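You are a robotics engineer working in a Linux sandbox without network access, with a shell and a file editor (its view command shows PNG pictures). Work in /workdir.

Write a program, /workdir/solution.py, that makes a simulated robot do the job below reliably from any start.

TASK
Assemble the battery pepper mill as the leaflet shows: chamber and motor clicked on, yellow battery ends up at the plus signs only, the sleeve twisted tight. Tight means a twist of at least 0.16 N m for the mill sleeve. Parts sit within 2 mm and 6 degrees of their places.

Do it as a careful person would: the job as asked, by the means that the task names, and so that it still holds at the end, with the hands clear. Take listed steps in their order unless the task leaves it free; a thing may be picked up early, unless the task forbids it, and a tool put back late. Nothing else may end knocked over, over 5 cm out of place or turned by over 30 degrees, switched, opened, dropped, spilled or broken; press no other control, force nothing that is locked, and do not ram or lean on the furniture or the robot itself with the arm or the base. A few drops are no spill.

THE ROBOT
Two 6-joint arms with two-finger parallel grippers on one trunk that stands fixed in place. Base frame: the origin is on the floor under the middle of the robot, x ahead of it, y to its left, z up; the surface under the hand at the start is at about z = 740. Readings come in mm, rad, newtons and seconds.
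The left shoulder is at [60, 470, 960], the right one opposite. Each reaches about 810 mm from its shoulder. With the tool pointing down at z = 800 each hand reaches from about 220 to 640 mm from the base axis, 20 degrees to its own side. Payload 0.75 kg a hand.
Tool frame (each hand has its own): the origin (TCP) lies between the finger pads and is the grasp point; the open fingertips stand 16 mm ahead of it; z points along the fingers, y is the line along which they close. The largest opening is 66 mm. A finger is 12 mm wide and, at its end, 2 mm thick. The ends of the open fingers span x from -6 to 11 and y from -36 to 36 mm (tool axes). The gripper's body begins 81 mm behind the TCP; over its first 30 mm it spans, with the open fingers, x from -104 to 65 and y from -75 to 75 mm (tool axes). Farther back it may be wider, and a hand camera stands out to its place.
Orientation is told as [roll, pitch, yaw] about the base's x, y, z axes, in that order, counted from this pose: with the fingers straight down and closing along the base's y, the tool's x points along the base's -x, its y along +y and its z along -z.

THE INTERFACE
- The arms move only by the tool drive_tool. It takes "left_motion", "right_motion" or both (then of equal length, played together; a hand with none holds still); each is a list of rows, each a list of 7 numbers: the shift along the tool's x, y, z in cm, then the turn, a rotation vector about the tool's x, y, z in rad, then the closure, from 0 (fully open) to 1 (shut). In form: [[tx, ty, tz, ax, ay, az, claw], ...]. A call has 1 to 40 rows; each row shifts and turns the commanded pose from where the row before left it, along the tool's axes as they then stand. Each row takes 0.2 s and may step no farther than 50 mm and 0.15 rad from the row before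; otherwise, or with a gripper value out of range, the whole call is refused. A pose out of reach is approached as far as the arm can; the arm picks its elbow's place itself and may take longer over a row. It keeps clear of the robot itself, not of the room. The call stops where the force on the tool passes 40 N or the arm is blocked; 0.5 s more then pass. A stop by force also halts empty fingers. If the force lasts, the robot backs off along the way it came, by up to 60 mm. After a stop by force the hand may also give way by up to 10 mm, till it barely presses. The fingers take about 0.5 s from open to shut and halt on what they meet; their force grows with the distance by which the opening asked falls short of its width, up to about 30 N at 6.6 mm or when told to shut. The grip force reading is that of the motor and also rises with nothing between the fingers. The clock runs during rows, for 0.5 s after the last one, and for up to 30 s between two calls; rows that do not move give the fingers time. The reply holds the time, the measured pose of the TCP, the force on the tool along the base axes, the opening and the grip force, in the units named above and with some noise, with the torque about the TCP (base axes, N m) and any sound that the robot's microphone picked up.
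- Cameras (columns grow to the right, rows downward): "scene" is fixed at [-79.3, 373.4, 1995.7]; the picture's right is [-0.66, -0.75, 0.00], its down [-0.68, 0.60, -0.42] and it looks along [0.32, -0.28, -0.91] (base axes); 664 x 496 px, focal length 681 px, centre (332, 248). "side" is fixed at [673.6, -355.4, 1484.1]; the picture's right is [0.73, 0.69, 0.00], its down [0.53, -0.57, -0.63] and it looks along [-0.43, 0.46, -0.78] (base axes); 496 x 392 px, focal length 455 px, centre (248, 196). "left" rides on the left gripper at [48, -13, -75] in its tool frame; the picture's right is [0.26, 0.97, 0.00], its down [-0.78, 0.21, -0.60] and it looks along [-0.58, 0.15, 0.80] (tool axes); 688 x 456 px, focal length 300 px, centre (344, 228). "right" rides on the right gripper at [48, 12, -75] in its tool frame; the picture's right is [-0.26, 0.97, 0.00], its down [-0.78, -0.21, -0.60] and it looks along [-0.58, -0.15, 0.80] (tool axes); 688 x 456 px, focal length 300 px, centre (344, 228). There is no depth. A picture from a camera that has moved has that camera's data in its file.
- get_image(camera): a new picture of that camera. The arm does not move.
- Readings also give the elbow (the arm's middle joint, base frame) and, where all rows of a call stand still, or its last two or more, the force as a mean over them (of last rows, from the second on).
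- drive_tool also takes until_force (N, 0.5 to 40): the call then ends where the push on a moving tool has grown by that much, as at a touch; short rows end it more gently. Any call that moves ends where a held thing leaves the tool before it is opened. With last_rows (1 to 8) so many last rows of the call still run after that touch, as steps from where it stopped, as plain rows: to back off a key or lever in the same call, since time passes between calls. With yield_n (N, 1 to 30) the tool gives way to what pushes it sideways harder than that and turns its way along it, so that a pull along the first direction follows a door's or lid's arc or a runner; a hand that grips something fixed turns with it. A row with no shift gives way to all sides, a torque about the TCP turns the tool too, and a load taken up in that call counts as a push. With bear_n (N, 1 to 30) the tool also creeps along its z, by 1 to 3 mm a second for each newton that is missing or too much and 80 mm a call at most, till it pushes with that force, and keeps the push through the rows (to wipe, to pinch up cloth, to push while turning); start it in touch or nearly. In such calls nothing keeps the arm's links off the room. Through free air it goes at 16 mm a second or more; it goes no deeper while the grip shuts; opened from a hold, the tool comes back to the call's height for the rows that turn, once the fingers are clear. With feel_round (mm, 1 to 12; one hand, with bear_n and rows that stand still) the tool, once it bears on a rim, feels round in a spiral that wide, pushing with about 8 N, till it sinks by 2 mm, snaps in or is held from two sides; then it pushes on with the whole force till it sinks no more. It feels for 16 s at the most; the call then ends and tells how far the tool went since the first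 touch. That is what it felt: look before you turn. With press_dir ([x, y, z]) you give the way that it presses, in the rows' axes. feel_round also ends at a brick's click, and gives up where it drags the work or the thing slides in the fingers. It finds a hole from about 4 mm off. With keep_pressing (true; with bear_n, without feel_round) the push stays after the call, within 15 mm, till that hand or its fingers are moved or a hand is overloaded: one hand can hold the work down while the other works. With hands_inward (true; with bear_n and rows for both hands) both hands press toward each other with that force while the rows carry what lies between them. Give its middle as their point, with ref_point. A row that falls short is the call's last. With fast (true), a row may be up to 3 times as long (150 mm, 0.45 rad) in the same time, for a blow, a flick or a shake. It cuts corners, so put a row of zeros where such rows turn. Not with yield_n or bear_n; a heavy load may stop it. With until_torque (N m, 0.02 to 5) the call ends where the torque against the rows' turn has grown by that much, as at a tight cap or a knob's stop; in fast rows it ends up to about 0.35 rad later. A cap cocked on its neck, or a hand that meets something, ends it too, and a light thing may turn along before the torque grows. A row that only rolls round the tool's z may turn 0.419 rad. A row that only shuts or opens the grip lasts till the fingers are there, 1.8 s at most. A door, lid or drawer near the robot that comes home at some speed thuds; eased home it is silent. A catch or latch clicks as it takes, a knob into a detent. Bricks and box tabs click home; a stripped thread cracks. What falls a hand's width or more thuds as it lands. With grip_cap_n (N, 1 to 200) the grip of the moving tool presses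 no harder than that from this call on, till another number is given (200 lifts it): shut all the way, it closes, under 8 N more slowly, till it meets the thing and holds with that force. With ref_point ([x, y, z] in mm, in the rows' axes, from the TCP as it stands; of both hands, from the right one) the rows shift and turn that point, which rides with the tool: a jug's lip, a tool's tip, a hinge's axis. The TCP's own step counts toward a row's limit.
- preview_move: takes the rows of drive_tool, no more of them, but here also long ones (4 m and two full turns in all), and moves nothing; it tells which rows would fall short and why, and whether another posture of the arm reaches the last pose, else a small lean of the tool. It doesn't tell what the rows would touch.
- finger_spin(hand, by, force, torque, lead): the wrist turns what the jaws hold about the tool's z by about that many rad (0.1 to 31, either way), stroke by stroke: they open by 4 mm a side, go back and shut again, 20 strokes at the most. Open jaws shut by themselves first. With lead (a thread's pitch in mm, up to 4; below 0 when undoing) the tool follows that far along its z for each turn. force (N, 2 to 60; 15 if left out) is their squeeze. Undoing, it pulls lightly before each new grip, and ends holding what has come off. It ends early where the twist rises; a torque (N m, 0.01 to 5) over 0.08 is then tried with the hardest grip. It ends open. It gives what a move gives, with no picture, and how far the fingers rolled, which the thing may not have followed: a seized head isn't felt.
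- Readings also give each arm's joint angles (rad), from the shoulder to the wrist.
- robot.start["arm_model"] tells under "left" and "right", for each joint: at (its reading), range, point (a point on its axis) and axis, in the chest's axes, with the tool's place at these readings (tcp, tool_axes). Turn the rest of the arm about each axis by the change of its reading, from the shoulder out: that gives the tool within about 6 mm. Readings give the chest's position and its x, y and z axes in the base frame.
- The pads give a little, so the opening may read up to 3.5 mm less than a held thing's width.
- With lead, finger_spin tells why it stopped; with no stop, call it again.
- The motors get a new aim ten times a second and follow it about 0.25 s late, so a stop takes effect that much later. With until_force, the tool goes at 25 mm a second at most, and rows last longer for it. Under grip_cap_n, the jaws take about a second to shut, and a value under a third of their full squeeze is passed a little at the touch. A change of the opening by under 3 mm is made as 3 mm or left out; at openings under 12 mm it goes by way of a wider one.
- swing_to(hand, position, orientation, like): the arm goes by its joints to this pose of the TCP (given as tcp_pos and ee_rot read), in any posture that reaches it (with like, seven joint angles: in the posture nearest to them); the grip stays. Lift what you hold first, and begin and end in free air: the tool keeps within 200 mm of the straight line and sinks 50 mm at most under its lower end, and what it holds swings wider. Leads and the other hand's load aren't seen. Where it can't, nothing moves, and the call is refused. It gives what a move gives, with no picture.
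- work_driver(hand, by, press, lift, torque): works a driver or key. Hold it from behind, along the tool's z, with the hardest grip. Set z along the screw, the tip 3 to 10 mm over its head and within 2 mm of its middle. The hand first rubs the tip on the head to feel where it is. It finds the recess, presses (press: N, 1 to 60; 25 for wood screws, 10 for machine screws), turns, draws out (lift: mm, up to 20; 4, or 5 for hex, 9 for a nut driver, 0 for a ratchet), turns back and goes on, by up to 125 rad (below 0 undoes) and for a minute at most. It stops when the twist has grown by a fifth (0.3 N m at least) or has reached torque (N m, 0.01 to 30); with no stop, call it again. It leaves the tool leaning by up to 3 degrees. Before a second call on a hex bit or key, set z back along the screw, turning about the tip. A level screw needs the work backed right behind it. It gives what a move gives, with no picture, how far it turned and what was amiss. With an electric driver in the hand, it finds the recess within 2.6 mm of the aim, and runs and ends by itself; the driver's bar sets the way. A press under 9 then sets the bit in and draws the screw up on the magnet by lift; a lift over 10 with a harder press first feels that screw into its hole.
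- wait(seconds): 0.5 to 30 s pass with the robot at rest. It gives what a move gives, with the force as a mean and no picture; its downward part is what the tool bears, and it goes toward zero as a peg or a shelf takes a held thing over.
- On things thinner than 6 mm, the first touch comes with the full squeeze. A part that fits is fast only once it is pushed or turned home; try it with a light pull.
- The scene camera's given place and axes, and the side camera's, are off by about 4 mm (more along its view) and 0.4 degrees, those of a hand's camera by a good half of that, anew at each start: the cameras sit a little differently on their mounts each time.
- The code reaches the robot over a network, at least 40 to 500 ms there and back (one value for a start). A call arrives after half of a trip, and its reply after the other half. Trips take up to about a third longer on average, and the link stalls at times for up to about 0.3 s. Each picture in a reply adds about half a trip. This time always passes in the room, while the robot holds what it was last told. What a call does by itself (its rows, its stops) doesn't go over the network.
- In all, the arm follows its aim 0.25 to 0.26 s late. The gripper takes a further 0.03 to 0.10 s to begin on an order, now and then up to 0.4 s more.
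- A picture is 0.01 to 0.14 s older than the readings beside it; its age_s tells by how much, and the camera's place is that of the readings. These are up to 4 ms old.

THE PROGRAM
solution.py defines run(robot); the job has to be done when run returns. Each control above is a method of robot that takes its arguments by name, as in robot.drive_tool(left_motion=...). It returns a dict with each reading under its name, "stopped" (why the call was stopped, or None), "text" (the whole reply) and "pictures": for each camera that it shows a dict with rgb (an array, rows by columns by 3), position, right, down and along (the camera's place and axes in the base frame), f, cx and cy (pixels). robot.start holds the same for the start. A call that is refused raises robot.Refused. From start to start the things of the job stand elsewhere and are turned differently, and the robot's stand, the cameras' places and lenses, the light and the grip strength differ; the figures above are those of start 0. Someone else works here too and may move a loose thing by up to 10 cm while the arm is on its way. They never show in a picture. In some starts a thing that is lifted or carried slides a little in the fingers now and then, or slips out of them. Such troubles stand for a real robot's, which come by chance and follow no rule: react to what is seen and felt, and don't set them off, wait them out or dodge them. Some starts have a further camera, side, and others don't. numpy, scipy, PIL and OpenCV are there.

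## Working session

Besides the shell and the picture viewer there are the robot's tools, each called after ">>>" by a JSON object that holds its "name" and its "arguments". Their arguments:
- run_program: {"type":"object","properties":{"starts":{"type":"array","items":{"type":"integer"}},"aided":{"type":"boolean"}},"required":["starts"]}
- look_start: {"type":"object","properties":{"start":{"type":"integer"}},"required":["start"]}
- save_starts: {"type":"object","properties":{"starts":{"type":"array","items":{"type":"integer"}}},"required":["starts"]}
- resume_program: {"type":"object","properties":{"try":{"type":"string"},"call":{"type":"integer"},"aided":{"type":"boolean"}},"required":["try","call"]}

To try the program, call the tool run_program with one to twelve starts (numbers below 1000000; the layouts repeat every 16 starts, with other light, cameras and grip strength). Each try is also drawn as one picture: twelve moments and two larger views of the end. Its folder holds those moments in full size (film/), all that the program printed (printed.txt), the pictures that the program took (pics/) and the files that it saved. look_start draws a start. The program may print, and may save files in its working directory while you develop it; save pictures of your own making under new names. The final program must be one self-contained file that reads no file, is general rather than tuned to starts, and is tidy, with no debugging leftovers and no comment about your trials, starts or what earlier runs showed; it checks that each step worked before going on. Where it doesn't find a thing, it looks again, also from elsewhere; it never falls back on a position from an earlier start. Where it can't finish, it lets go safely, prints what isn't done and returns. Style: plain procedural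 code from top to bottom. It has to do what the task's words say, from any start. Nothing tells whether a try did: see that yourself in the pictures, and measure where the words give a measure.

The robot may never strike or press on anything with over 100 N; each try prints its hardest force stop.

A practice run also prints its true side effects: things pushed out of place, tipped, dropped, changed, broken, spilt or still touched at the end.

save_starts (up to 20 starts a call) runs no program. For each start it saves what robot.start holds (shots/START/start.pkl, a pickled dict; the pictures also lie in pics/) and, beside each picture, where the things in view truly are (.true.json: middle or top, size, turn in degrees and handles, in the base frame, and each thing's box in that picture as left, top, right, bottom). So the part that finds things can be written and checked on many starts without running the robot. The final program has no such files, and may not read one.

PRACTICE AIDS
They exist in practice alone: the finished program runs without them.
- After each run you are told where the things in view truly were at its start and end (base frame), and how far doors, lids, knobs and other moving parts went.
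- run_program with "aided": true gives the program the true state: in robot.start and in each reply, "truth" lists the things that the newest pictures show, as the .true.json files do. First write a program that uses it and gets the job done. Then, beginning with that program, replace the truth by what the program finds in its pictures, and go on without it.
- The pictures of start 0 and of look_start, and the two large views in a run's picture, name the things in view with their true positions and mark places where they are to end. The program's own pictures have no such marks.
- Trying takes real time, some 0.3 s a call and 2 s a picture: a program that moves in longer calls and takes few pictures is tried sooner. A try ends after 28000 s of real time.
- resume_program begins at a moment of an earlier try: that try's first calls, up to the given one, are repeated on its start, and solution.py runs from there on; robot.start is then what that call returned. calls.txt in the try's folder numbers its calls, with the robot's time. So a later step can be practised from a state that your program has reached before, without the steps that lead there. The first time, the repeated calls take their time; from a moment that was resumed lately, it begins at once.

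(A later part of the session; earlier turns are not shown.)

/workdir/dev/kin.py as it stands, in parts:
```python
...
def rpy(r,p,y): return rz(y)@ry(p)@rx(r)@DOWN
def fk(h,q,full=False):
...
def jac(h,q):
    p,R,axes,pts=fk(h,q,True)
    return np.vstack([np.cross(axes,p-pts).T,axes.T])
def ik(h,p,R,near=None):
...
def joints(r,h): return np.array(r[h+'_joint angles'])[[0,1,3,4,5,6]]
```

>>> {"name": "run_program", "arguments": {"starts": [0,6], "aided": true}}

```text
start 0: the program ran to its end; ended at 405 s after 270 calls; force stops 0; side effects: none; picture: runs/004_start0/film.png
truly, at the start (base frame, mm): mill foot middle [371.0, 133.0, 760.0], turned -82.0 degrees; burr ring middle [425.0, 332.0, 758.0], turned 138.0 degrees; burr shaft middle [440.0, 98.0, 769.0], turned -61.0 degrees; battery middle [305.0, -5.0, 757.0], turned -95.0 degrees; battery middle [301.0, -51.0, 757.0], turned -95.0 degrees; battery middle [296.0, -97.0, 757.0], turned -95.0 degrees; battery middle [292.0, -143.0, 757.0], turned -95.0 degrees; pepper chamber middle [394.0, 264.0, 772.0], turned -75.0 degrees; motor unit middle [269.0, 162.0, 764.0], turned 60.0 degrees; mill sleeve middle [430.0, -88.0, 776.0], turned -155.0 degrees; grinder parts board middle [343.0, 349.0, 745.0], turned -109.0 degrees; battery parts board middle [348.0, -78.0, 749.0], turned -95.0 degrees; leaflet middle [635.0, 142.0, 873.0], turned -87.0 degrees; milk chocolate middle [295.0, -355.0, 748.0], turned -87.0 degrees; mint chocolate middle [220.0, -355.0, 748.0], turned -93.0 degrees; marshmallow pack middle [380.0, -352.0, 752.0], turned -94.0 degrees
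truly, at the end (base frame, mm): mill foot middle [371.0, 133.0, 760.0], turned -82.0 degrees; burr ring middle [425.0, 332.0, 758.0], turned 138.0 degrees; burr shaft middle [440.0, 98.0, 769.0], turned -61.0 degrees; battery middle [305.0, -5.0, 757.0], turned -95.0 degrees; battery middle [301.0, -51.0, 757.0], turned -95.0 degrees; battery middle [296.0, -97.0, 757.0], turned -95.0 degrees; battery middle [292.0, -143.0, 757.0], turned -95.0 degrees; pepper chamber middle [394.0, 264.0, 772.0], turned -75.0 degrees; motor unit middle [269.0, 162.0, 764.0], turned 60.0 degrees; mill sleeve middle [430.0, -88.0, 776.0], turned -155.0 degrees; leaflet middle [814.0, -495.0, 873.0], turned -90.0 degrees; grinder parts board middle [343.0, 349.0, 745.0], turned -109.0 degrees; brown pizza box lid flap middle [678.0, -555.0, 741.0], turned to 0.0 degrees (shut 90.0, open 0.0); brown pizza box right lid wing middle [583.0, -648.0, 741.0], turned to 0.0 degrees (shut 90.0, open 0.0); brown pizza box lid middle [580.0, -555.0, 741.0], turned to 0.0 degrees (shut 90.0, open 0.0); brown pizza box left lid wing middle [583.0, -462.0, 741.0], turned to 0.0 degrees (shut 90.0, open 0.0)
truly, parts that move: brown pizza box left front ear turns from 90 (shut) to 0 (open) degrees: -0 at the start, -0 to -0 on the way, -0 at the end; brown pizza box left side turns from 90 (shut) to 0 (open) degrees: 0 at the start, 0 to 0 on the way, 0 at the end; brown pizza box left lid wing turns from 90 (shut) to 0 (open) degrees: 0 at the start, 0 to 0 on the way, 0 at the end; brown pizza box lid flap turns from 90 (shut) to 0 (open) degrees: 0 at the start, 0 to 0 on the way, 0 at the end; brown pizza box lid turns from 90 (shut) to 0 (open) degrees: 0 at the start, 0 to 0 on the way, 0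 at the end; brown pizza box right lid wing turns from 90 (shut) to 0 (open) degrees: 0 at the start, 0 to 0 on the way, 0 at the end; brown pizza box back wall turns from 90 (shut) to 0 (open) degrees: -0 at the start, -0 to -0 on the way, -0 at the end
0.16   2.504  2.413  0.458  1.178] [ 0.24   0.525 -0.625 -4.97   0.578  1.885]
right [381.332  -5.258 927.619] [ 1.041  0.571  1.223 -0.247  1.056  0.132] [-0.59   0.561 -0.555 -2.811  0.3   -0.029]
right [ 402.161 -146.872 1012.192] [ 0.82  -0.022  1.953 -0.333  0.474 -2.306] [-0.174  0.595 -0.135 -2.727  1.068 -0.046]
right [354.808   1.984 955.598] [ 1.103  0.54   1.18  -0.277  1.162 -1.294] [-0.673  0.609 -0.422 -2.781  0.323 -0.058]
right [ 385.743  -98.114 1015.049] [ 1.144  0.14   1.978 -1.529  0.795 -1.626] [-0.714  1.01  -1.22  -1.53   0.689  0.275]
right [ 334.684 -287.013  926.403] [ 0.587  0.006  2.026  0.     1.109 -0.947] [-0.291  0.5   -0.432 -2.123 -0.216  1.684]
right [ 414.789 -203.122 1008.314] [0.257 0.165 2.268 1.993 1.171 0.229] [-0.078  0.333 -0.738 -5.049 -1.027  2.328]
right [ 448.764 -267.042  990.39 ] [0.411 0.077 1.757 0.188 0.978 1.115] [-0.203  0.714 -0.294 -3.247  0.439  0.891]
right [ 366.714 -262.09   941.925] [ 0.596  0.107  1.84  -0.     1.194 -0.289] [-0.493  0.845 -0.715 -2.981  0.382  0.695]
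right [ 348.978 -258.924  920.748] [ 0.631  0.097  1.93  -0.     1.113  0.331] [-0.569  0.856 -0.861 -3.     0.408  0.675]
right [ 311.916 -212.311  965.04 ] [ 0.726 -0.307  2.423  0.46   0.292  1.641] [-0.708  1.202 -1.19  -3.518  1.053 -0.128]
right [421.759 -75.671 908.719] [ 0.882  0.464  1.471 -0.188  0.873 -0.818] [-0.884  0.491 -0.423 -2.872  0.432  1.93 ]
right [ 340.823 -192.765  953.859] [ 0.842 -0.027  2.014 -0.172  0.811  1.619] [-0.882  0.985 -0.873 -2.886  0.595  0.281]
right [ 357.505 -119.718  947.139] [0.812 0.18  1.77  0.168 0.848 0.818] [-0.816  1.041 -1.129 -2.963  0.25   0.426]
right [ 381.633 -102.678  959.803] [ 0.852  0.477  1.226 -0.     1.438  0.177] [-0.853  0.751 -0.6   -2.783 -0.341  1.04 ]
right [ 342.571 -162.415 1003.714] [ 0.944 -0.025  2.567 -2.837  0.942  0.291] [-0.971  1.256 -1.976 -0.07   0.338  0.938]
right [ 459.494 -288.107  999.239] [ 0.461  0.056  1.753 -0.089  0.971 -0.696] [-0.532  1.176 -1.236 -2.545  0.007  1.941]
right [ 451.369 -200.229 1000.537] [0.334 0.075 2.124 1.694 0.692 1.345] [-0.414  1.159 -1.623 -4.353  0.187  0.084]
right [436.267 -55.121 998.139] [ 0.741  0.339  2.031  2.762  0.784 -0.556] [-0.825  0.894 -1.543 -5.4    0.082  1.919]
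right [378.384   4.996 952.499] [ 1.077  0.625  1.044 -0.297  1.24   2.737] [-1.165  0.608 -0.575 -2.308 -0.363 -1.389]
right [ 362.536 -254.8    983.024] [ 0.572 -0.307  2.354  0.263  0.338  2.007] [-0.657  1.541 -1.886 -2.853  0.544 -0.67 ]

start 6: the program ran to its end; ended at 480 s after 270 calls; force stops 4, the hardest at 46 N; side effects: smores on the floor; smores was pushed out of place; smores was dropped, not set down; picture: runs/004_start6/film.png
truly, at the start (base frame, mm): mill foot middle [370.0, 78.0, 760.0], turned -77.0 degrees; burr ring middle [453.0, 443.0, 753.0], turned -145.0 degrees; burr shaft middle [495.0, 181.0, 769.0], turned 114.0 degrees; battery middle [305.0, -37.0, 757.0], turned -90.0 degrees; battery middle [305.0, -83.0, 757.0], turned -90.0 degrees; battery middle [305.0, -129.0, 757.0], turned -90.0 degrees; battery middle [305.0, -175.0, 757.0], turned -90.0 degrees; pepper chamber middle [421.0, 324.0, 772.0], turned -120.0 degrees; motor unit middle [371.0, 208.0, 770.0], turned -100.0 degrees; mill sleeve middle [453.0, -123.0, 776.0], turned 177.0 degrees; grinder parts board middle [379.0, 342.0, 745.0], turned -94.0 degrees; battery parts board middle [355.0, -105.0, 749.0], turned -90.0 degrees; leaflet middle [643.0, 116.0, 873.0], turned -96.0 degrees; marshmallow pack middle [380.0, -353.0, 752.0], turned -94.0 degrees; milk chocolate middle [295.0, -355.0, 748.0], turned -87.0 degrees; cracker pack middle [480.0, -337.0, 751.0], turned -88.0 degrees
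truly, at the end (base frame, mm): mill foot middle [370.0, 78.0, 760.0], turned -77.0 degrees; burr ring middle [453.0, 443.0, 753.0], turned -145.0 degrees; burr shaft middle [495.0, 181.0, 769.0], turned 114.0 degrees; battery middle [305.0, -37.0, 757.0], turned -90.0 degrees; battery middle [305.0, -83.0, 757.0], turned -90.0 degrees; battery middle [305.0, -129.0, 757.0], turned -90.0 degrees; battery middle [305.0, -175.0, 757.0], turned -90.0 degrees; pepper chamber middle [421.0, 324.0, 772.0], turned -120.0 degrees; motor unit middle [371.0, 208.0, 770.0], turned -100.0 degrees; mill sleeve middle [453.0, -123.0, 776.0], turned 177.0 degrees; leaflet middle [643.0, 116.0, 873.0], turned -96.0 degrees; grinder parts board middle [379.0, 342.0, 745.0], turned -94.0 degrees; battery parts board middle [355.0, -105.0, 749.0], turned -90.0 degrees; marshmallow pack middle [377.0, -369.0, 752.0], turned -99.0 degrees
truly, parts that move: brown pizza box left front ear turns from 90 (shut) to 0 (open) degrees: -0 at the start, -0.7 to 0.7 on the way, -0.7 at the end; brown pizza box left side turns from 90 (shut) to 0 (open) degrees: 0 at the start, -1.5 to 0.7 on the way, -1.4 at the end; brown pizza box left back ear turns from 90 (shut) to 0 (open) degrees: 0 at the start, 0 to 1.2 on the way, 1.2 at the end; brown pizza box inner wall turns from 90 (shut) to 0 (open) degrees: 0 at the start, -1.3 to 0 on the way, -1.3 at the end; brown pizza box right side turns from 90 (shut) to 0 (open) degrees: 0 at the start, 0 to 0 on the way, 0 at the end; brown pizza box back wall turns from 90 (shut) to 0 (open) degrees: -0 at the start, -0 to -0 on the way, -0 at the end; brown pizza box front wall turns from 90 (shut) to 0 (open) degrees: -0 at the start, -1.2 to 0.1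 on the way, -1.2 at the end; brown pizza box wall top turns from 90 (shut) to 0 (open) degrees: -0 at the start, -0 to -0 on the way, -0 at the end
-1.529  0.795 -1.626] [-0.382  0.48   0.805 -0.923  1.062  0.775]
right [ 334.684 -287.013  926.403] [ 0.587  0.006  2.026  0.     1.109 -0.947] [-0.589 -0.252  0.707 -1.418 -0.622  0.706]
right [ 414.789 -203.122 1008.314] [0.257 0.165 2.268 1.993 1.171 0.229] [-0.83  -0.077  0.168 -0.662  0.205 -0.724]
right [ 448.764 -267.042  990.39 ] [0.411 0.077 1.757 0.188 0.978 1.115] [-0.428 -0.503  0.734 -0.73  -0.651  0.018]
right [ 366.714 -262.09   941.925] [ 0.596  0.107  1.84  -0.     1.194 -0.289] [-0.44  -0.341  0.766 -1.203 -0.589  0.604]
right [ 348.978 -258.924  920.748] [ 0.631  0.097  1.93  -0.     1.113  0.331] [-0.503 -0.249  0.726 -1.414 -0.551  0.786]
right [ 311.916 -212.311  965.04 ] [ 0.726 -0.307  2.423  0.46   0.292  1.641] [-0.762  0.063  0.444 -3.23  -0.053  1.324]
STOP stopped in row 15 (right hand): the force on the tool passed its limit at 40 N (the readings are from after the stop); the commanded pose is now the measured one
right [421.759 -75.671 908.719] [ 0.882  0.464  1.471 -0.188  0.873 -0.818] [-0.392 -0.015  1.184 -1.978  0.03   2.104]
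right [ 340.823 -192.765  953.859] [ 0.842 -0.027  2.014 -0.172  0.811  1.619] [-0.266  0.429  0.853 -2.015  0.187  1.012]
STOP stopped in row 4 (right hand): the force on the tool passed its limit at 46 N (the readings are from after the stop); the commanded pose is now the measured one
right [ 357.505 -119.718  947.139] [0.812 0.18  1.77  0.168 0.848 0.818] [-0.158  0.267  1.041 -2.198  0.09   1.567]
STOP stopped in row 7 (right hand): the force on the tool passed its limit at 41 N (the readings are from after the stop); the commanded pose is now the measured one
right [ 381.633 -102.678  959.803] [ 0.852  0.477  1.226 -0.     1.438  0.177] [-0.026  0.057  1.382 -1.529 -0.387  1.432]
right [ 342.571 -162.415 1003.714] [ 0.944 -0.025  2.567 -2.837  0.942  0.291] [-0.385  0.747  0.168  0.982  1.027  1.371]
right [ 459.494 -288.107  999.239] [ 0.461  0.056  1.753 -0.089  0.971 -0.696] [ 0.097  0.668  0.981 -1.764  1.     2.358]
right [ 451.369 -200.229 1000.537] [0.334 0.075 2.124 1.694 0.692 1.345] [ 0.223  0.65   0.61  -3.554  1.276  0.33 ]
right [436.267 -55.121 998.139] [ 0.741  0.339  2.031  2.762  0.784 -0.556] [-0.448 -0.076  0.444 -4.748  0.992  0.508]
right [378.384   4.996 952.499] [ 1.077  0.625  1.044 -0.297  1.24   2.737] [-1.033 -0.649  1.403 -2.759  0.474 -2.771]
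right [ 362.536 -254.8    983.024] [ 0.572 -0.307  2.354  0.263  0.338  2.007] [-0.54   0.319  0.075 -3.324  1.438 -2.035]
```

```bash
python3 -c "import matplotlib; print(matplotlib.__version__)"; python3 -c "import mujoco"; python3 -c "import torch"; python3 -c "import sklearn"; python3 -c "import numba"; which gcc
```

```text
Traceback (most recent call last):
  File "<string>", line 1, in <module>
    import matplotlib; print(matplotlib.__version__)
    ^^^^^^^^^^^^^^^^^
ModuleNotFoundError: No module named 'matplotlib'
Traceback (most recent call last):
  File "<string>", line 1, in <module>
    import torch
ModuleNotFoundError: No module named 'torch'
Traceback (most recent call last):
  File "<string>", line 1, in <module>
    import sklearn
ModuleNotFoundError: No module named 'sklearn'
Traceback (most recent call last):
  File "<string>", line 1, in <module>
    import numba
ModuleNotFoundError: No module named 'numba'
which: no gcc in (/usr/local/sbin:/usr/local/bin:/usr/sbin:/usr/bin:/sbin:/bin)
```

```bash
cd /workdir; cut -c1-220 runs/004_start0/printed.txt | head -50; python3 - <<'E'
import sys,pickle; sys.path.insert(0,'dev')
from kin import *
np.set_printoptions(precision=3,suppress=True,linewidth=200)
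L=pickle.load(open('runs/004_start0/log.pkl','rb'))
n=0
for r in L:
    if 'hand' not in r: continue
    h=r['hand']; q=joints(r,h); n+=1
    if n<64: print(h[0],r.get('ramp'),r['t'],q-r['cmd'][h], (jac(h,q).T@np.r_[np.array(r[h+'_ft_force'])/1000,r[h+'_moment']]).round(2))
E
```

```text
left [460.243  59.141 942.333] [0.738 0.576 1.164 0.199 1.081 1.353] [ 0.015 -0.015  0.05   0.012 -0.015  0.013]
left [285.236 213.73  992.289] [ 0.688 -0.409  2.403  0.612  0.498  1.733] [ 0.042  0.009  0.024  0.    -0.027  0.042]
left [337.607 108.724 913.404] [ 0.991  0.225  1.829 -0.249  0.773 -0.911] [ 0.02  -0.002  0.015  0.011 -0.005  0.033]
left [422.569  48.143 948.519] [ 0.933  0.517  1.244 -0.23   1.079  1.951] [ 0.017 -0.002  0.021  0.015 -0.004  0.017]
left [ 302.014  168.221 1006.601] [ 0.596 -0.241  2.46   1.788  0.624  0.426] [ 0.042  0.01   0.022  0.07  -0.022 -0.031]
left [380.432 110.768 906.235] [0.781 0.305 1.736 0.213 0.771 1.938] [ 0.018 -0.005  0.029  0.016 -0.02   0.016]
left [ 295.495  249.329 1011.677] [ 1.206 -0.451  2.61  -1.575  0.786 -0.319] [ 0.063  0.033 -0.012  0.046  0.05   0.023]
left [ 281.347  176.002 1003.195] [ 0.71  -0.346  2.566  2.027  0.454  0.139] [ 0.059 -0.02   0.026  0.083 -0.035 -0.038]
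left [320.891 173.766 980.505] [ 0.793 -0.061  1.959  0.142  0.894  0.798] [ 0.019 -0.016  0.037  0.014 -0.022  0.025]
left [449.996  97.951 995.37 ] [ 1.012  0.366  1.997 -2.209  0.979  0.003] [ 0.023 -0.    -0.006  0.047  0.006 -0.008]
left [340.18  191.968 917.857] [ 0.782  0.211  1.783 -0.     1.147  1.159] [ 0.024  0.028  0.031  0.018 -0.016  0.018]
left [360.026 -12.928 997.99 ] [ 1.238  0.515  1.226 -0.765  1.145 -2.531] [ 0.012  0.011 -0.006  0.016  0.018  0.023]
left [361.933 253.562 997.928] [ 0.316 -0.276  2.529  1.846  0.622  0.462] [ 0.035 -0.001  0.036  0.065 -0.016 -0.032]
left [317.296 298.649 924.322] [ 0.588 -0.055  2.107 -0.     1.089 -0.158] [ 0.02  -0.012  0.036  0.026 -0.013  0.024]
left [424.994 194.263 967.72 ] [ 0.802  0.035  2.322  0.825 -0.502  1.782] [ 0.034 -0.004  0.01   0.053 -0.012 -0.009]
left [406.347 109.575 958.652] [ 0.805  0.523  1.154 -0.     1.464  0.681] [ 0.013 -0.006  0.03   0.022 -0.014  0.02 ]
left [365.195  78.695 910.973] [0.898 0.327 1.685 0.039 0.761 0.632] [ 0.018  0.033  0.01   0.006 -0.003  0.032]
left [ 339.479  151.845 1018.301] [ 1.221  0.045  2.393 -2.106  1.102 -1.313] [ 0.037  0.036 -0.012  0.053  0.017  0.002]
left [424.261 158.946 991.769] [ 0.707  0.43   1.195  0.     1.516 -1.895] [ 0.014 -0.021  0.058  0.014 -0.03   0.022]
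left [426.067 133.97  968.943] [0.553 0.301 2.254 2.555 1.013 1.047] [ 0.035  0.03   0.02   0.051  0.015 -0.022]
left [379.09   58.139 939.556] [ 0.922  0.368  1.517 -0.033  0.887 -0.958] [ 0.015 -0.003  0.023  0.007 -0.003  0.027]
left [424.078  75.925 998.491] [ 1.05   0.243  1.893 -1.647  0.645 -0.904] [ 0.019  0.038 -0.004  0.033  0.021  0.011]
left [ 283.177  122.75  1018.296] [ 1.204 -0.158  2.083 -0.718  0.691 -2.642] [ 0.028  0.034 -0.013 -0.008  0.017  0.05 ]
left [319.763 266.751 961.01 ] [ 0.295 -0.296  2.718  1.999  0.713  0.078] [ 0.049  0.001  0.029  0.072 -0.021 -0.034]
left [ 441.318  161.989 1008.362] [0.375 0.151 1.989 1.531 0.826 0.395] [ 0.013 -0.013  0.056  0.05  -0.018 -0.032]
left [307.361 201.08  927.631] [ 0.827  0.11   1.888 -0.     1.143  0.487] [ 0.018  0.025  0.027  0.022 -0.016  0.024]
left [316.442 137.94  987.062] [ 1.348  0.193  2.339 -1.95   1.259 -1.381] [ 0.035  0.003 -0.018  0.053  0.009  0.002]
left [298.566 209.331 999.04 ] [ 1.271 -0.093  2.681 -2.181  1.175  0.294] [ 0.064  0.034 -0.015  0.074  0.027 -0.013]
left [361.598 189.821 915.635] [0.749 0.265 1.713 0.    1.164 2.437] [ 0.016 -0.007  0.027  0.019 -0.005  0.013]
left [284.078 239.178 906.185] [ 0.7   -0.162  2.349  0.274  0.638  0.334] [ 0.034  0.014  0.015  0.011 -0.009  0.038]
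left [344.192  -3.737 938.673] [ 1.03   0.774  0.778  0.     1.589 -1.594] [ 0.008 -0.007  0.028  0.021 -0.014  0.028]
left [ 429.491  270.358 1000.218] [ 0.334 -0.135  2.124  0.691  0.558  1.776] [ 0.017  0.012  0.031  0.019 -0.009  0.002]
left [284.539 -27.053 996.446] [ 1.147  0.772  0.589 -0.     1.781  2.031] [ 0.005 -0.004  0.022  0.021 -0.014  0.018]
left [423.492 -27.11  916.621] [0.901 0.755 0.931 0.134 1.106 0.439] [ 0.013  0.016  0.017  0.006 -0.01   0.024]
left [374.807  98.562 994.542] [ 1.029  0.097  1.867 -0.725  0.631 -2.619] [ 0.021  0.033  0.004 -0.004  0.011  0.052]
left [290.616  84.956 993.63 ] [ 0.931 -0.056  2.06   0.542  0.452  2.05 ] [ 0.03   0.027  0.007 -0.017 -0.018  0.048]
right [ 355.865 -281.452  964.885] [ 0.497 -0.18   2.144  0.167  0.835 -1.788] [ 0.022  0.006  0.03   0.02  -0.007  0.022]
right [320.166   1.762 998.375] [ 1.067  0.724  0.67  -0.001  1.747 -1.53 ] [ 0.01  -0.003  0.004  0.024 -0.003  0.02 ]
right [401.602  33.713 964.105] [ 1.177  0.675  1.062 -0.754  1.108 -0.921] [ 0.011  0.045 -0.015  0.022  0.018  0.009]
right [ 389.508 -231.907  926.719] [ 0.714  0.063  2.004 -0.262  0.766 -0.553] [0.025 0.025 0.01  0.019 0.002 0.019]
right [ 304.095 -232.222  983.125] [ 0.772 -0.028  1.864  0.     1.305  1.011] [ 0.016  0.018  0.035  0.026 -0.018  0.015]
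right [317.381 -35.222 949.401] [ 1.037  0.549  1.142 -0.001  1.451  1.409] [ 0.01   0.001  0.007  0.024 -0.007  0.013]
right [ 320.501 -222.503  927.785] [ 0.781 -0.105  2.202 -0.061  0.677  0.369] [ 0.029  0.02   0.01   0.018 -0.001  0.032]
right [ 313.133 -119.821  982.578] [ 0.829 -0.088  2.137 -2.505 -0.432 -0.13 ] [0.025 0.004 0.023 0.01  0.02  0.031]
right [ 438.288   31.914 1009.656] [ 0.947  0.488  1.231 -0.113  0.658  2.387] [-0.057 -0.367  0.589 -1.27  -0.673 -1.775]
right [406.236  -6.218 944.193] [0.909 0.568 1.172 0.07  1.037 2.099] [-0.019 -0.447  0.647 -1.503 -1.052 -1.437]
right [408.379 -21.368 935.335] [ 0.911  0.882  0.588 -0.     1.671 -0.59 ] [ 0.007 -0.702  1.327 -3.068 -1.202  0.667]
right [ 303.28 -288.04  969.13] [ 0.608 -0.355  2.289  0.07   0.841 -0.572] [ 0.316  0.47  -0.343 -3.126 -0.465  0.658]
right [ 434.365 -292.827  971.844] [ 0.398 -0.143  2.239  0.319  0.294  2.461] [ 0.607  0.278 -0.372 -3.356 -0.096 -0.957]
right [327.542  14.835 988.597] [ 1.221  0.324  1.564 -0.696  0.727 -1.565] [-0.219 -0.18   0.276 -2.356 -0.532  2.899]
r None 2.4 [-0.014  0.009 -0.006  0.014  0.001 -0.018] [ 0.12  0.1  -2.37  0.09 -1.13  0.02]
l None 3.4 [-0.002 -0.009 -0.012  0.     0.012 -0.006] [-0.46 -1.62 -1.66 -0.2  -0.23 -0.02]
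l 1 4.2 [-0.002 -0.012 -0.008 -0.002 -0.004 -0.002] [-0.23 -1.65 -1.71 -0.21 -0.53 -0.07]
l 2 5.0 [-0.004 -0.012 -0.008 -0.001 -0.007 -0.009] [-0.04 -1.75 -1.51 -0.11 -0.45 -0.05]
l 3 5.8 [-0.005 -0.01  -0.009 -0.001 -0.005 -0.005] [-0.49 -1.65 -1.69 -0.27 -0.66 -0.04]
l 4 6.6 [-0.002 -0.015 -0.004 -0.008 -0.01   0.002] [ 0.25 -1.6  -1.73  0.06 -0.65 -0.07]
l 5 7.4 [-0.005 -0.013 -0.009 -0.002 -0.001 -0.007] [ 0.44 -1.97 -1.88  0.18 -0.57 -0.04]
l 6 8.3 [-0.003 -0.015 -0.005 -0.006 -0.01  -0.001] [-0.16 -1.76 -1.87 -0.08 -0.61 -0.06]
l 7 9.1 [-0.001 -0.013 -0.012 -0.011  0.001 -0.003] [-0.13 -1.74 -1.65 -0.09 -0.5  -0.01]
l 6 9.9 [ 0.004  0.001  0.002 -0.004  0.004  0.004] [0.3  0.1  0.57 0.22 0.63 0.02]
l 5 10.8 [0.    0.013 0.007 0.003 0.006 0.002] [0.07 2.13 2.64 0.02 1.   0.05]
l 4 11.6 [ 0.002  0.023  0.005 -0.001  0.009  0.   ] [0.2  2.17 1.46 0.13 0.17 0.01]
l 3 12.5 [ 0.002  0.028 -0.001 -0.003  0.009  0.003] [-0.29  1.75 -0.08 -0.07 -0.74  0.04]
l 2 13.2 [ 0.005  0.026  0.006 -0.003  0.007  0.005] [-0.04  2.58  1.89  0.06  0.31  0.06]
l 1 14.1 [ 0.005  0.03  -0.003 -0.002  0.014  0.003] [0.47 2.14 1.24 0.22 0.07 0.01]
l 0 14.9 [0.005 0.031 0.    0.    0.012 0.008] [0.02 2.91 2.1  0.07 0.31 0.05]
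l -1 15.8 [0.004 0.026 0.011 0.003 0.005 0.003] [0.06 2.67 1.76 0.1  0.21 0.03]
l -2 16.6 [ 0.004  0.022  0.014 -0.002  0.003  0.008] [0.01 2.47 1.74 0.11 0.33 0.04]
l -3 17.4 [0.004 0.03  0.001 0.003 0.011 0.   ] [0.06 2.6  1.94 0.14 0.43 0.03]
l -4 18.2 [0.005 0.027 0.006 0.001 0.009 0.007] [0.03 2.46 1.86 0.12 0.44 0.05]
l -5 19.0 [0.005 0.027 0.006 0.002 0.005 0.   ] [0.48 2.42 1.87 0.4  0.47 0.1 ]
l -6 19.8 [0.003 0.028 0.003 0.004 0.012 0.003] [0.35 2.78 1.68 0.31 0.21 0.07]
l -7 20.6 [0.001 0.026 0.002 0.009 0.012 0.003] [-0.02  2.68  2.07  0.18  0.49  0.05]
l -6 21.4 [ 0.001  0.012 -0.008 -0.005 -0.002 -0.002] [-0.06 -1.01 -3.51 -0.25 -2.28 -0.05]
l -5 22.2 [ 0.    -0.    -0.013 -0.001 -0.002 -0.007] [-0.54 -1.73 -2.52 -0.4  -1.26 -0.07]
l -4 23.0 [ 0.004 -0.012 -0.013 -0.006 -0.003  0.004] [-0.31 -1.67 -1.72 -0.25 -0.69 -0.03]
l -3 23.8 [ 0.002 -0.017 -0.006 -0.004 -0.006 -0.001] [-0.27 -1.83 -1.72 -0.22 -0.62 -0.02]
l -2 24.6 [ 0.001 -0.015 -0.007 -0.004 -0.006  0.001] [ 0.38 -1.87 -1.58  0.03 -0.52 -0.04]
l -1 25.4 [-0.001 -0.014 -0.007 -0.002 -0.004 -0.004] [-0.61 -1.79 -1.81 -0.33 -0.7  -0.04]
l 0 26.2 [-0.002 -0.012 -0.01  -0.003  0.    -0.001] [-0.35 -1.61 -1.33 -0.24 -0.42 -0.03]
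l None 31.9 [ 0.002 -0.016 -0.012  0.018 -0.009 -0.01 ] [ 0.08 -1.27 -1.58  0.    0.65  0.07]
l 1 32.7 [-0.001 -0.014 -0.01   0.004 -0.014 -0.017] [-0.48 -2.38 -2.27 -0.03  0.63 -0.09]
l 2 33.5 [-0.001 -0.018 -0.008 -0.001 -0.012 -0.01 ] [-0.17 -2.78 -2.51 -0.01  0.79 -0.  ]
l 3 34.3 [-0.002 -0.017 -0.002  0.001 -0.008 -0.013] [-0.53 -2.91 -2.86 -0.02  0.82 -0.05]
l 4 35.1 [ 0.002 -0.016 -0.006  0.006 -0.006 -0.017] [-0.1  -1.99 -1.81 -0.11  0.66 -0.07]
l 5 36.1 [-0.002 -0.012 -0.004  0.    -0.006 -0.011] [-0.21 -2.31 -1.83 -0.07  0.61 -0.06]
l 6 36.9 [-0.002 -0.013 -0.009  0.001 -0.011 -0.014] [ 0.17 -2.32 -2.17 -0.21  0.59 -0.07]
l 7 37.7 [ 0.002 -0.013 -0.005  0.005 -0.002 -0.018] [-0.32 -2.22 -2.33 -0.08  0.58 -0.05]
l 6 38.5 [ 0.005 -0.001  0.009  0.008 -0.001 -0.004] [0.34 0.35 1.68 0.07 0.03 0.08]
l 5 39.3 [ 0.003  0.011  0.009  0.006  0.001 -0.008] [ 0.34  1.87  2.63  0.08 -0.48  0.05]
l 4 40.2 [ 0.003  0.023  0.008  0.003  0.001 -0.001] [ 0.13  3.77  3.23  0.13 -1.15  0.06]
l 3 41.0 [ 0.001  0.03   0.006 -0.001  0.     0.001] [ 0.48  3.81  2.99  0.02 -1.17  0.07]
l 2 41.8 [-0.001  0.031  0.006 -0.005  0.002  0.006] [ 0.25  4.27  3.5   0.11 -1.3   0.06]
l 1 42.5 [ 0.004  0.026  0.008  0.007 -0.002 -0.007] [ 0.61  4.16  3.51 -0.   -1.28  0.05]
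l 0 43.4 [0.002 0.027 0.007 0.002 0.    0.   ] [ 0.25  4.26  3.45  0.08 -1.3   0.06]
l -1 44.1 [ 0.002  0.024  0.009 -0.002 -0.004  0.   ] [ 0.15  3.77  3.05  0.08 -1.15  0.06]
l -2 45.0 [ 0.007  0.027  0.009  0.012 -0.001 -0.006] [-0.22  3.51  2.85  0.16 -1.02  0.05]
l -3 45.8 [ 0.01   0.027  0.01   0.024 -0.001 -0.015] [ 0.42  3.42  2.88  0.01 -0.99  0.06]
l -4 46.5 [ 0.014  0.025  0.008  0.034 -0.006 -0.024] [-0.24  4.13  3.15  0.21 -1.23  0.07]
l -5 47.4 [ 0.026  0.035  0.019  0.046  0.006 -0.012] [ 0.46  4.16  3.32  0.03 -1.25  0.06]
l -6 48.2 [ 0.031  0.038  0.022  0.06   0.011 -0.024] [-0.08  3.76  3.03  0.06 -1.25 -0.02]
l -7 49.0 [ 0.034  0.038  0.023  0.07   0.012 -0.031] [-0.12  4.53  3.75  0.16 -1.37  0.07]
l -6 49.8 [ 0.027  0.024  0.011  0.06   0.004 -0.029] [ 0.27  1.67 -0.34 -0.02 -0.7   0.03]
l -5 50.6 [ 0.022  0.012  0.001  0.05   0.004 -0.024] [-0.01 -0.74 -1.58 -0.02  0.08  0.01]
l -4 51.4 [ 0.022  0.002  0.001  0.045  0.008 -0.018] [-0.66 -1.45 -1.72  0.07  0.55 -0.05]
l -3 52.3 [ 0.028  0.002 -0.004  0.057 -0.001 -0.03 ] [-0.91 -2.01 -2.1   0.09  0.5  -0.04]
l -2 53.3 [ 0.026  0.002  0.     0.05   0.003 -0.025] [-0.45 -2.06 -1.94  0.01  0.5  -0.04]
l -1 54.1 [ 0.025  0.001  0.     0.049  0.003 -0.018] [-0.09 -1.98 -2.1  -0.04  0.5   0.02]
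l 0 54.9 [ 0.027  0.001 -0.003  0.056 -0.004 -0.026] [-0.41 -2.11 -2.32 -0.02  0.56 -0.03]
l None 60.7 [ 0.02   0.031  0.026  0.012 -0.013  0.02 ] [-0.14  2.63  2.27 -0.15  0.08 -0.  ]
l None 62.7 [ 0.016 -0.016  0.051  0.012 -0.016  0.012] [ 0.71  1.13  4.26 -0.19  3.18 -0.03]
l None 65.2 [ 0.042  0.009  0.025  0.004 -0.027  0.039] [-0.51  0.01 -2.88  0.22 -1.23 -0.03]
l None 71.4 [ 0.021 -0.002  0.014  0.008 -0.003  0.037] [-1.07  1.24  4.08  0.1   2.    0.08]
```

```bash
cd /workdir; python3 - <<'E'
import sys,pickle; sys.path.insert(0,'dev')
from kin import *
np.set_printoptions(precision=1,suppress=True,linewidth=200)
for run in ('004_start0','004_start6'):
  L=pickle.load(open(f'runs/{run}/log.pkl','rb'))
  n=0
  for r in L:
    if 'hand' not in r: continue
    h=r['hand']; q=joints(r,h); n+=1
    p,R=fk(h,r['cmd'][h]); pm=np.array(r[h+'_tcp_pos']); Rm=rpy(*r[h+'_ee_rot']); qq=ik(h,pm,Rm,q)
    if n<31 or (n<59 and run.endswith('0') and n>40): print(h[0],r.get('ramp'),pm-p,Rot.from_matrix(Rm@R.T).as_rotvec()*1000,(qq-r['cmd'][h])*1000,r[h+'_ft_force'],r[h+'_moment'], q[4],[k for k in r if k not in L[1]])
E
```

```text
r None [ 2.   0.5 -0.3] [12.  7.  1.] [-14.4   8.8  -4.9  13.6  -1.3 -15.4] [6.5, 3.1, 4.1] [-0.17, 0.25, -0.02] 1.571 []
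l None [ 1.1 -0.2  7.8] [-7. -7. -3.] [ -1.4 -10.3 -11.6  -0.5  12.   -4.3] [2.4, -1.0, 4.3] [0.17, 0.18, -0.02] 1.311 ["left joints allow a turn about the tool's z of"]
l 1 [ 3.2 -1.5  7.5] [-17.3 -18.5   0.8] [ -2.1 -13.1  -6.8  -2.5  -5.3  -0.7] [1.9, -1.1, 3.5] [-0.05, -0.13, -0.07] 1.307 ["left joints allow a turn about the tool's z of", 'ramp']
l 2 [ 3.7 -2.   7.3] [-20.6 -19.5  -2.9] [ -2.8 -13.3  -6.6  -1.6  -8.3  -5.4] [0.8, -0.6, 3.4] [-0.17, -0.24, -0.05] 1.316 ["left joints allow a turn about the tool's z of", 'ramp']
l 3 [ 4.1 -1.6  6.8] [-18.8 -16.8  -1.6] [ -4.4 -11.4  -8.3  -1.3  -5.3  -5.7] [2.1, -0.6, 3.0] [-0.23, -0.27, -0.03] 1.33 ["left joints allow a turn about the tool's z of", 'ramp']
l 4 [ 4.1 -1.4  6.8] [-16.8 -23.5   1.7] [ -1.9 -14.6  -4.4  -7.6  -9.    2.1] [1.0, -2.0, 3.0] [-0.2, -0.22, -0.06] 1.337 ["left joints allow a turn about the tool's z of", 'ramp']
l 5 [ 3.9 -1.5  7.3] [-17.1 -16.5  -2.7] [ -3.6 -13.   -8.8  -3.2  -1.6  -5.2] [0.4, -2.2, 3.9] [-0.2, -0.25, -0.03] 1.358 ["left joints allow a turn about the tool's z of", 'ramp']
l 6 [ 4.3 -2.   6.5] [-18.1 -23.9   1.1] [ -1.7 -14.5  -5.2  -7.6  -9.4   1.9] [1.9, -1.7, 3.5] [-0.17, -0.18, -0.05] 1.361 ["left joints allow a turn about the tool's z of", 'ramp']
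l 7 [ 4.3 -2.4  7.6] [-12.6 -22.2  -5.3] [  0.5 -12.  -13.2 -11.    1.8  -0.1] [1.3, -1.2, 3.4] [-0.2, -0.26, -0.01] 1.384 ["left joints allow a turn about the tool's z of", 'ramp']
l 6 [-1.6  0.8 -0.2] [ 8.7  0.  -0.8] [ 4.1 -0.2  1.9 -4.6  4.8  5.6] [-1.4, 0.6, 0.8] [0.22, 0.26, 0.01] 1.375 ["left joints allow a turn about the tool's z of", 'ramp']
l 5 [-3.3  2.8 -6.2] [19.5 17.5  3.4] [ 1.  11.9  7.2  2.2  6.8  4. ] [-2.9, 3.4, -4.0] [0.2, 0.22, 0.04] 1.365 ["left joints allow a turn about the tool's z of", 'ramp']
l 4 [ -3.4   3.3 -10.6] [30.9 22.4 -0.6] [ 2.3 23.2  6.  -2.1  8.8  2.9] [-0.5, -0.2, -4.6] [0.19, 0.25, 0.01] 1.356 ["left joints allow a turn about the tool's z of", 'ramp']
l 3 [ -2.3   1.9 -11.1] [30.5 21.9  0.5] [ 2.5 28.  -0.8 -2.6 10.1  4.3] [3.3, -3.1, -4.1] [0.18, 0.2, 0.04] 1.344 ["left joints allow a turn about the tool's z of", 'ramp']
l 2 [ -3.7   2.1 -12.6] [32.  22.9 -0.5] [ 4.8 26.4  6.3 -3.2  6.4  5.6] [-0.4, 0.4, -5.4] [0.2, 0.25, 0.06] 1.33 ["left joints allow a turn about the tool's z of", 'ramp']
l 1 [ -3.5   0.6 -11.9] [32.5 25.7 -1.1] [ 6.2 29.9 -2.3 -2.  13.7  5.9] [-0.3, -1.4, -4.4] [0.23, 0.2, 0.01] 1.325 ["left joints allow a turn about the tool's z of", 'ramp']
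l 0 [ -3.9   0.6 -13.7] [32.9 30.1  4.5] [ 5.6 32.  -0.   0.5 12.6  9.9] [-0.4, 0.2, -6.1] [0.19, 0.21, 0.05] 1.311 ["left joints allow a turn about the tool's z of", 'ramp']
l -1 [ -4.8   1.2 -14.1] [27.5 28.9  0.4] [ 5.2 24.6 11.5  2.6  3.8  4.8] [0.1, -0.4, -5.5] [0.18, 0.23, 0.03] 1.292 ["left joints allow a turn about the tool's z of", 'ramp']
l -2 [ -4.6   2.1 -14.5] [31.1 26.4  2.6] [ 5.4 22.6 14.9 -2.7  3.4  8.6] [0.0, -0.2, -4.9] [0.2, 0.26, 0.05] 1.278 ["left joints allow a turn about the tool's z of", 'ramp']
l -3 [ -3.    0.3 -14.4] [27.9 32.3 -1.2] [ 2.8 30.1  2.6  3.8  9.9  0.4] [-0.3, 0.0, -5.1] [0.19, 0.27, 0.04] 1.274 ["left joints allow a turn about the tool's z of", 'ramp']
l -4 [ -4.1  -0.3 -14. ] [26.7 29.8  3.4] [ 6.3 25.8  6.6  1.3  7.9  9.1] [-0.3, 0.0, -4.8] [0.19, 0.23, 0.06] 1.26 ["left joints allow a turn about the tool's z of", 'ramp']
l -5 [ -3.5  -0.3 -14.5] [26.8 30.5 -2.6] [ 5.1 26.5  6.5  2.2  7.6  1.7] [-1.1, -0.7, -4.7] [0.13, 0.26, 0.1] 1.244 ["left joints allow a turn about the tool's z of", 'ramp']
l -6 [ -3.1  -0.5 -14.5] [25.9 33.8  1.7] [ 3.9 27.9  3.2  4.1 11.5  4.3] [0.5, -1.7, -5.2] [0.18, 0.29, 0.08] 1.239 ["left joints allow a turn about the tool's z of", 'ramp']
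l -7 [ -2.7  -0.3 -13.9] [21.3 36.6  5.6] [ 1.3 26.2  2.7  8.4 12.8  5. ] [-0.2, 0.1, -5.3] [0.09, 0.22, 0.05] 1.227 ["left joints allow a turn about the tool's z of", 'ramp']
l -6 [ 1.9 -2.  -2.7] [ 4.9 -3.  -2.1] [ 2.7 11.3 -6.9 -6.1 -3.1  1.7] [7.8, -6.7, 2.8] [-0.05, -0.17, -0.05] 1.225 ["left joints allow a turn about the tool's z of", 'ramp']
l -5 [ 2.5 -2.4  4.6] [ -8.3 -13.1  -6.1] [  1.   -0.5 -12.7  -2.4  -2.2  -4.7] [4.2, -2.1, 3.6] [-0.12, -0.23, -0.07] 1.237 ["left joints allow a turn about the tool's z of", 'ramp']
l -4 [ 1.7 -2.9  9.5] [-15.3 -22.   -0. ] [  4.1 -11.3 -13.   -5.7  -1.8   5.1] [1.7, -0.6, 3.2] [-0.15, -0.23, -0.03] 1.248 ["left joints allow a turn about the tool's z of", 'ramp']
l -3 [ 1.5 -1.7  9.1] [-17.3 -23.4  -4.5] [  2.3 -16.9  -3.9  -4.7  -8.   -1.1] [1.3, -0.4, 3.5] [-0.16, -0.25, -0.02] 1.257 ["left joints allow a turn about the tool's z of", 'ramp']
l -2 [ 1.9 -1.7  8.4] [-16.  -20.4  -0.2] [  1.1 -14.2  -6.5  -4.1  -4.9   1.9] [-0.1, -1.0, 3.5] [-0.17, -0.28, -0.04] 1.269 ["left joints allow a turn about the tool's z of", 'ramp']
l -1 [ 2.6 -1.3  8.6] [-16.6 -18.9  -3.8] [ -1.2 -14.1  -7.9  -2.4  -3.1  -4.4] [2.3, -0.3, 3.4] [-0.2, -0.23, -0.04] 1.283 ["left joints allow a turn about the tool's z of", 'ramp']
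l 0 [ 3.  -1.6  8.4] [-16.  -19.    1.8] [ -1.1 -12.8  -9.8  -3.5  -2.1   1.7] [1.0, 0.2, 3.0] [-0.18, -0.25, -0.03] 1.299 ["left joints allow a turn about the tool's z of", 'ramp']
l 4 [ -2.6   1.8 -15.7] [25.1 17.5  0.7] [ 3.7 21.7  9.1  5.5  0.5 -1.4] [-2.3, 2.9, -7.0] [-0.27, -0.14, 0.04] 0.901 ["left joints allow a turn about the tool's z of", 'ramp']
l 3 [ -2.1   0.9 -19.1] [29.2 20.9 -1.5] [ 2.7 29.3  5.7  1.4 -0.9  1.1] [-2.2, 1.6, -7.1] [-0.27, -0.13, 0.04] 0.888 ["left joints allow a turn about the tool's z of", 'ramp']
l 2 [ -1.6   1.  -19.8] [27.5 22.2 -3.1] [ 0.3 31.   6.1 -3.9  1.5  6.1] [-2.4, 2.4, -7.9] [-0.28, -0.15, 0.09] 0.878 ["left joints allow a turn about the tool's z of", 'ramp']
l 1 [ -1.9   0.8 -18.4] [30.7 19.1  1.5] [ 3.7 26.2  7.1  7.2 -2.4 -6. ] [-3.0, 2.2, -7.7] [-0.26, -0.15, 0.07] 0.862 ["left joints allow a turn about the tool's z of", 'ramp']
l 0 [ -1.3   0.6 -18.7] [28.8 21.1 -0. ] [ 1.9 27.1  6.5  2.7 -2.  -0.8] [-2.1, 2.0, -7.9] [-0.27, -0.14, 0.06] 0.852 ["left joints allow a turn about the tool's z of", 'ramp']
l -1 [ -1.8   0.3 -18.8] [31.5 20.6 -3.6] [ 1.4 25.3  8.2 -2.6 -4.1  0.2] [-1.7, 1.7, -7.0] [-0.24, -0.12, 0.06] 0.836 ["left joints allow a turn about the tool's z of", 'ramp']
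l -2 [ -2.7  -0.6 -19.3] [28.  23.5  0.1] [ 6.7 26.7  8.7  9.3 -0.8 -3.7] [-1.1, 2.0, -6.6] [-0.26, -0.15, 0.04] 0.827 ["left joints allow a turn about the tool's z of", 'ramp']
l -3 [ -3.2  -0.6 -19.8] [30.3 25.   7.3] [ 11.4  25.   10.9  25.9  -2.6 -16. ] [-2.2, 1.6, -6.5] [-0.28, -0.15, 0.04] 0.815 ["left joints allow a turn about the tool's z of", 'ramp']
l -4 [ -2.8  -1.6 -19. ] [29.2 26.6 10.8] [ 13.8  24.4   7.5  34.8  -6.5 -21.5] [-0.7, 1.3, -7.6] [-0.26, -0.12, 0.1] 0.798 ["left joints allow a turn about the tool's z of", 'ramp']
l -5 [ -7.7  -3.6 -28.2] [25.7 50.1  7. ] [25.3 35.6 18.1 46.3  3.3 -9.3] [-2.0, 1.1, -7.7] [-0.26, -0.13, 0.08] 0.798 ['left hand out of reach, approached as far as the arm can', "left joints allow a turn about the tool's z of", 'ramp']
l -6 [ -8.8  -4.5 -29.8] [25.4 49.2 10.8] [ 30.8  38.1  21.3  60.    9.8 -20.9] [-0.9, 1.4, -6.6] [-0.03, -0.05, -0.01] 0.791 ["left joints allow a turn about the tool's z of", 'ramp']
l -7 [ -8.8  -4.6 -30.8] [25.3 50.1 14.8] [ 33.1  38.3  24.1  69.8  12.3 -29. ] [-1.5, 2.1, -8.4] [-0.26, -0.13, 0.04] 0.78 ["left joints allow a turn about the tool's z of", 'ramp']
l -6 [ -6.   -3.9 -19.2] [17.2 33.5 15.3] [ 26.4  24.7  11.6  60.3   3.2 -29.2] [3.8, -5.7, -1.6] [0.22, 0.23, 0.05] 0.784 ["left joints allow a turn about the tool's z of", 'ramp']
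l -5 [-4.8 -3.9 -7.7] [ 0.6 19.3 12.8] [ 22.7  11.9   2.2  50.9   2.7 -22.7] [3.0, -3.8, 2.3] [0.24, 0.22, -0.01] 0.796 ["left joints allow a turn about the tool's z of", 'ramp']
l -4 [-5.3 -3.7 -0.5] [-11.9  11.    8.3] [ 21.2   2.    0.8  41.6   6.5 -14.1] [2.7, -1.6, 2.7] [0.01, -0.06, -0.03] 0.812 ["left joints allow a turn about the tool's z of", 'ramp']
l -3 [-5.9 -5.  -0.5] [-5.6 11.5 14.8] [ 27.7   1.6  -3.5  59.3  -2.2 -29.9] [3.4, -1.7, 4.3] [0.3, 0.19, -0.1] 0.815 ["left joints allow a turn about the tool's z of", 'ramp']
l -2 [-6.2 -4.4 -1.2] [-5.   9.5 11.5] [ 25.8   2.3  -0.3  50.8   2.2 -24.5] [2.2, -1.6, 4.3] [0.3, 0.19, -0.04] 0.831 ["left joints allow a turn about the tool's z of", 'ramp']
l -1 [-6.1 -4.  -0.5] [-9.7 13.9 11.7] [ 25.1   0.6   0.1  49.6   2.  -16.6] [2.2, -2.7, 4.1] [0.23, 0.21, -0.03] 0.843 ["left joints allow a turn about the tool's z of", 'ramp']
r None [3.5 1.  2.3] [ 9.  5. -0.] [-11.2  13.6 -16.9  10.2   5.  -11.1] [5.5, 2.3, 3.6] [-0.12, 0.13, -0.01] 1.576 []
l None [2.9 2.4 8.2] [ -9.  -16.   -1.1] [ -6.1 -17.8  -1.8  -5.9   2.1  -5.6] [0.6, -1.6, 4.4] [0.13, 0.13, -0.01] 1.304 ["left joints allow a turn about the tool's z of"]
l 1 [3.7 1.7 7. ] [ -8.4 -23.5  -5.4] [ -3.4 -17.    0.8 -12.6  -5.6  -5.2] [1.0, 0.3, 4.0] [0.01, -0.09, -0.04] 1.306 ["left joints allow a turn about the tool's z of", 'ramp']
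l 2 [2.8 0.6 6.1] [-13.5 -19.4  -0.3] [ -3.2 -16.8   3.   -6.2  -9.1  -1.7] [0.9, -0.7, 5.1] [0.05, -0.04, -0.05] 1.314 ["left joints allow a turn about the tool's z of", 'ramp']
l 3 [3.7 0.9 6.1] [ -9.7 -21.7  -3.4] [ -2.9 -15.1  -0.1 -11.1  -6.1  -2.8] [1.3, -0.2, 3.3] [-0.02, -0.14, -0.05] 1.326 ["left joints allow a turn about the tool's z of", 'ramp']
l 4 [4.6 1.2 5.8] [-10.8 -25.4   1. ] [ -4.1 -16.6   2.2 -13.3 -10.2   1.1] [1.6, -1.4, 2.8] [-0.11, -0.21, -0.06] 1.337 ["left joints allow a turn about the tool's z of", 'ramp']
l 5 [4.7 1.  5.6] [-14.  -22.5  -1.2] [ -5.8 -16.4   2.1  -9.8 -10.6  -3.8] [1.3, -1.3, 2.8] [-0.11, -0.16, -0.02] 1.349 ["left joints allow a turn about the tool's z of", 'ramp']
l 6 [ 5.  -0.7  5. ] [-10.2 -24.6   2.7] [ -2.5 -10.8  -5.1 -13.   -7.7   5. ] [0.6, -0.5, 2.3] [-0.15, -0.2, 0.0] 1.365 ["left joints allow a turn about the tool's z of", 'ramp']
l 7 [ 4.9 -0.3  5.1] [-14.5 -24.2  -2.9] [ -3.6 -14.5  -0.7 -11.7 -11.   -2.4] [1.8, -1.4, 3.3] [-0.15, -0.18, -0.06] 1.374 ["left joints allow a turn about the tool's z of", 'ramp']
l 6 [-1.3  1.9 -1.2] [13.7 -1.8  0.3] [ 3.9  0.7  4.2 -8.9  4.2  8.3] [-5.5, 6.4, -1.3] [0.0, 0.09, 0.03] 1.375 ["left joints allow a turn about the tool's z of", 'ramp']
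l 5 [-1.7  1.6 -4.6] [17.8  8.4  3.8] [ 2.5 11.1  1.4 -3.4  6.2  8.2] [-2.5, 4.6, -2.4] [0.02, 0.08, 0.02] 1.367 ["left joints allow a turn about the tool's z of", 'ramp']
l 4 [-2.7  3.7 -9.5] [32.9 21.5  0.1] [ 1.3 22.8  2.7 -4.2 13.4  3.6] [-0.7, 1.0, -4.1] [0.11, 0.2, 0.07] 1.361 ["left joints allow a turn about the tool's z of", 'ramp']
l 3 [ -3.2   2.7 -12.3] [32.4 23.9  2.2] [ 2.7 27.5  4.5 -2.   8.   5.9] [0.1, -0.5, -5.8] [0.11, 0.16, 0.02] 1.344 ["left joints allow a turn about the tool's z of", 'ramp']
l 2 [ -3.    2.9 -12.8] [33.  22.9 -1.5] [ 2.8 26.7  6.6 -4.2  6.6  2.8] [0.1, -0.1, -5.7] [0.1, 0.2, 0.05] 1.33 ["left joints allow a turn about the tool's z of", 'ramp']
l 1 [ -2.7   1.8 -13.5] [32.5 23.7  1.9] [ 3.6 29.5  3.8 -3.5  6.7  6.7] [0.4, -0.6, -4.6] [0.16, 0.2, 0.03] 1.318 ["left joints allow a turn about the tool's z of", 'ramp']
l 0 [ -4.2   2.5 -13.9] [37.  24.  -2.4] [ 6.6 26.4  9.2 -7.1  8.   6.1] [1.0, -1.8, -5.2] [0.16, 0.23, 0.04] 1.307 ["left joints allow a turn about the tool's z of", 'ramp']
l -1 [ -3.5   1.4 -14.1] [34.5 22.9  1.6] [ 6.9 27.7  6.9 -6.9  6.5 10.2] [0.5, -0.5, -5.6] [0.13, 0.17, 0.05] 1.293 ["left joints allow a turn about the tool's z of", 'ramp']
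l -2 [ -3.2   0.7 -14.1] [29.2 26.3 -4.5] [ 4.5 27.6  6.  -1.   5.6  0.1] [0.7, -1.1, -5.1] [0.13, 0.16, 0.08] 1.281 ["left joints allow a turn about the tool's z of", 'ramp']
l -3 [ -2.3  -0.  -15. ] [27.8 24.3 -1.1] [ 4.8 29.2  6.2 -2.4  1.6  4.1] [2.5, -2.7, -3.2] [0.16, 0.22, 0.02] 1.264 ["left joints allow a turn about the tool's z of", 'ramp']
l -4 [ -2.2   0.  -16. ] [33.6 28.7  2.2] [ 5.2 33.6  1.8 -4.3  9.   7.9] [0.1, -0.8, -5.5] [0.04, 0.15, 0.06] 1.26 ["left joints allow a turn about the tool's z of", 'ramp']
l -5 [ -2.7  -0.1 -15.7] [29.7 24.5 -4. ] [ 6.2 27.2 10.  -4.5  1.2  3. ] [2.2, -2.4, -4.1] [0.08, 0.2, 0.05] 1.239 ["left joints allow a turn about the tool's z of", 'ramp']
l -6 [ -2.3   0.6 -16.8] [31.8 29.7 -1.1] [ 3.7 29.2  9.3 -2.9  5.1  2.8] [0.7, -0.9, -4.6] [0.13, 0.21, 0.04] 1.232 ["left joints allow a turn about the tool's z of", 'ramp']
l -7 [ -2.4  -0.8 -16.1] [27.2 29.5  2. ] [ 5.5 28.2  7.8 -1.3  4.7  7.5] [0.5, -0.4, -4.5] [0.04, 0.17, 0.07] 1.22 ["left joints allow a turn about the tool's z of", 'ramp']
l -6 [ 3.2 -0.2 -5.1] [ 6.9  3.  -0.7] [-3.6 15.1 -5.2 -2.2 -3.3 -3.9] [7.9, -6.8, 1.8] [-0.08, -0.19, -0.04] 1.223 ["left joints allow a turn about the tool's z of", 'ramp']
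l -5 [ 3.3 -0.4  1.3] [ -0.3 -11.2  -1.7] [-1.3  2.9 -7.2 -7.4 -4.1 -1.7] [3.4, -4.4, 2.6] [-0.11, -0.22, -0.03] 1.234 ["left joints allow a turn about the tool's z of", 'ramp']
l -4 [ 3.4 -0.1  6.9] [-11.4 -16.9  -5.4] [-4.2 -8.7 -8.7 -2.6 -3.1 -9.2] [2.8, -0.9, 3.6] [-0.11, -0.22, -0.03] 1.248 ["left joints allow a turn about the tool's z of", 'ramp']
l -3 [2.7 0.3 8.4] [-12.3 -21.4   3.1] [ -1.6 -15.   -4.5  -7.3  -4.1   3. ] [0.6, 0.1, 3.4] [-0.08, -0.18, -0.03] 1.26 ["left joints allow a turn about the tool's z of", 'ramp']
l -2 [4.  0.2 7.8] [ -9.  -24.4   0.3] [ -1.9 -12.   -7.6 -11.8  -3.8   1. ] [2.3, -1.1, 3.5] [-0.09, -0.19, -0.05] 1.271 ["left joints allow a turn about the tool's z of", 'ramp']
l -1 [3.3 0.3 6.8] [ -4.6 -16.   -2.3] [ -2.1  -8.  -11.   -8.7   4.7  -2.4] [-1.0, 1.7, 1.0] [-0.1, -0.19, -0.09] 1.292 ["left joints allow a turn about the tool's z of", 'ramp']
l 0 [ 4.3 -0.   6.9] [-11.  -23.    3.9] [ -2.9 -11.8  -6.  -10.1  -5.7   3.6] [0.8, -0.5, 3.6] [-0.1, -0.19, -0.04] 1.295 ["left joints allow a turn about the tool's z of", 'ramp']
```

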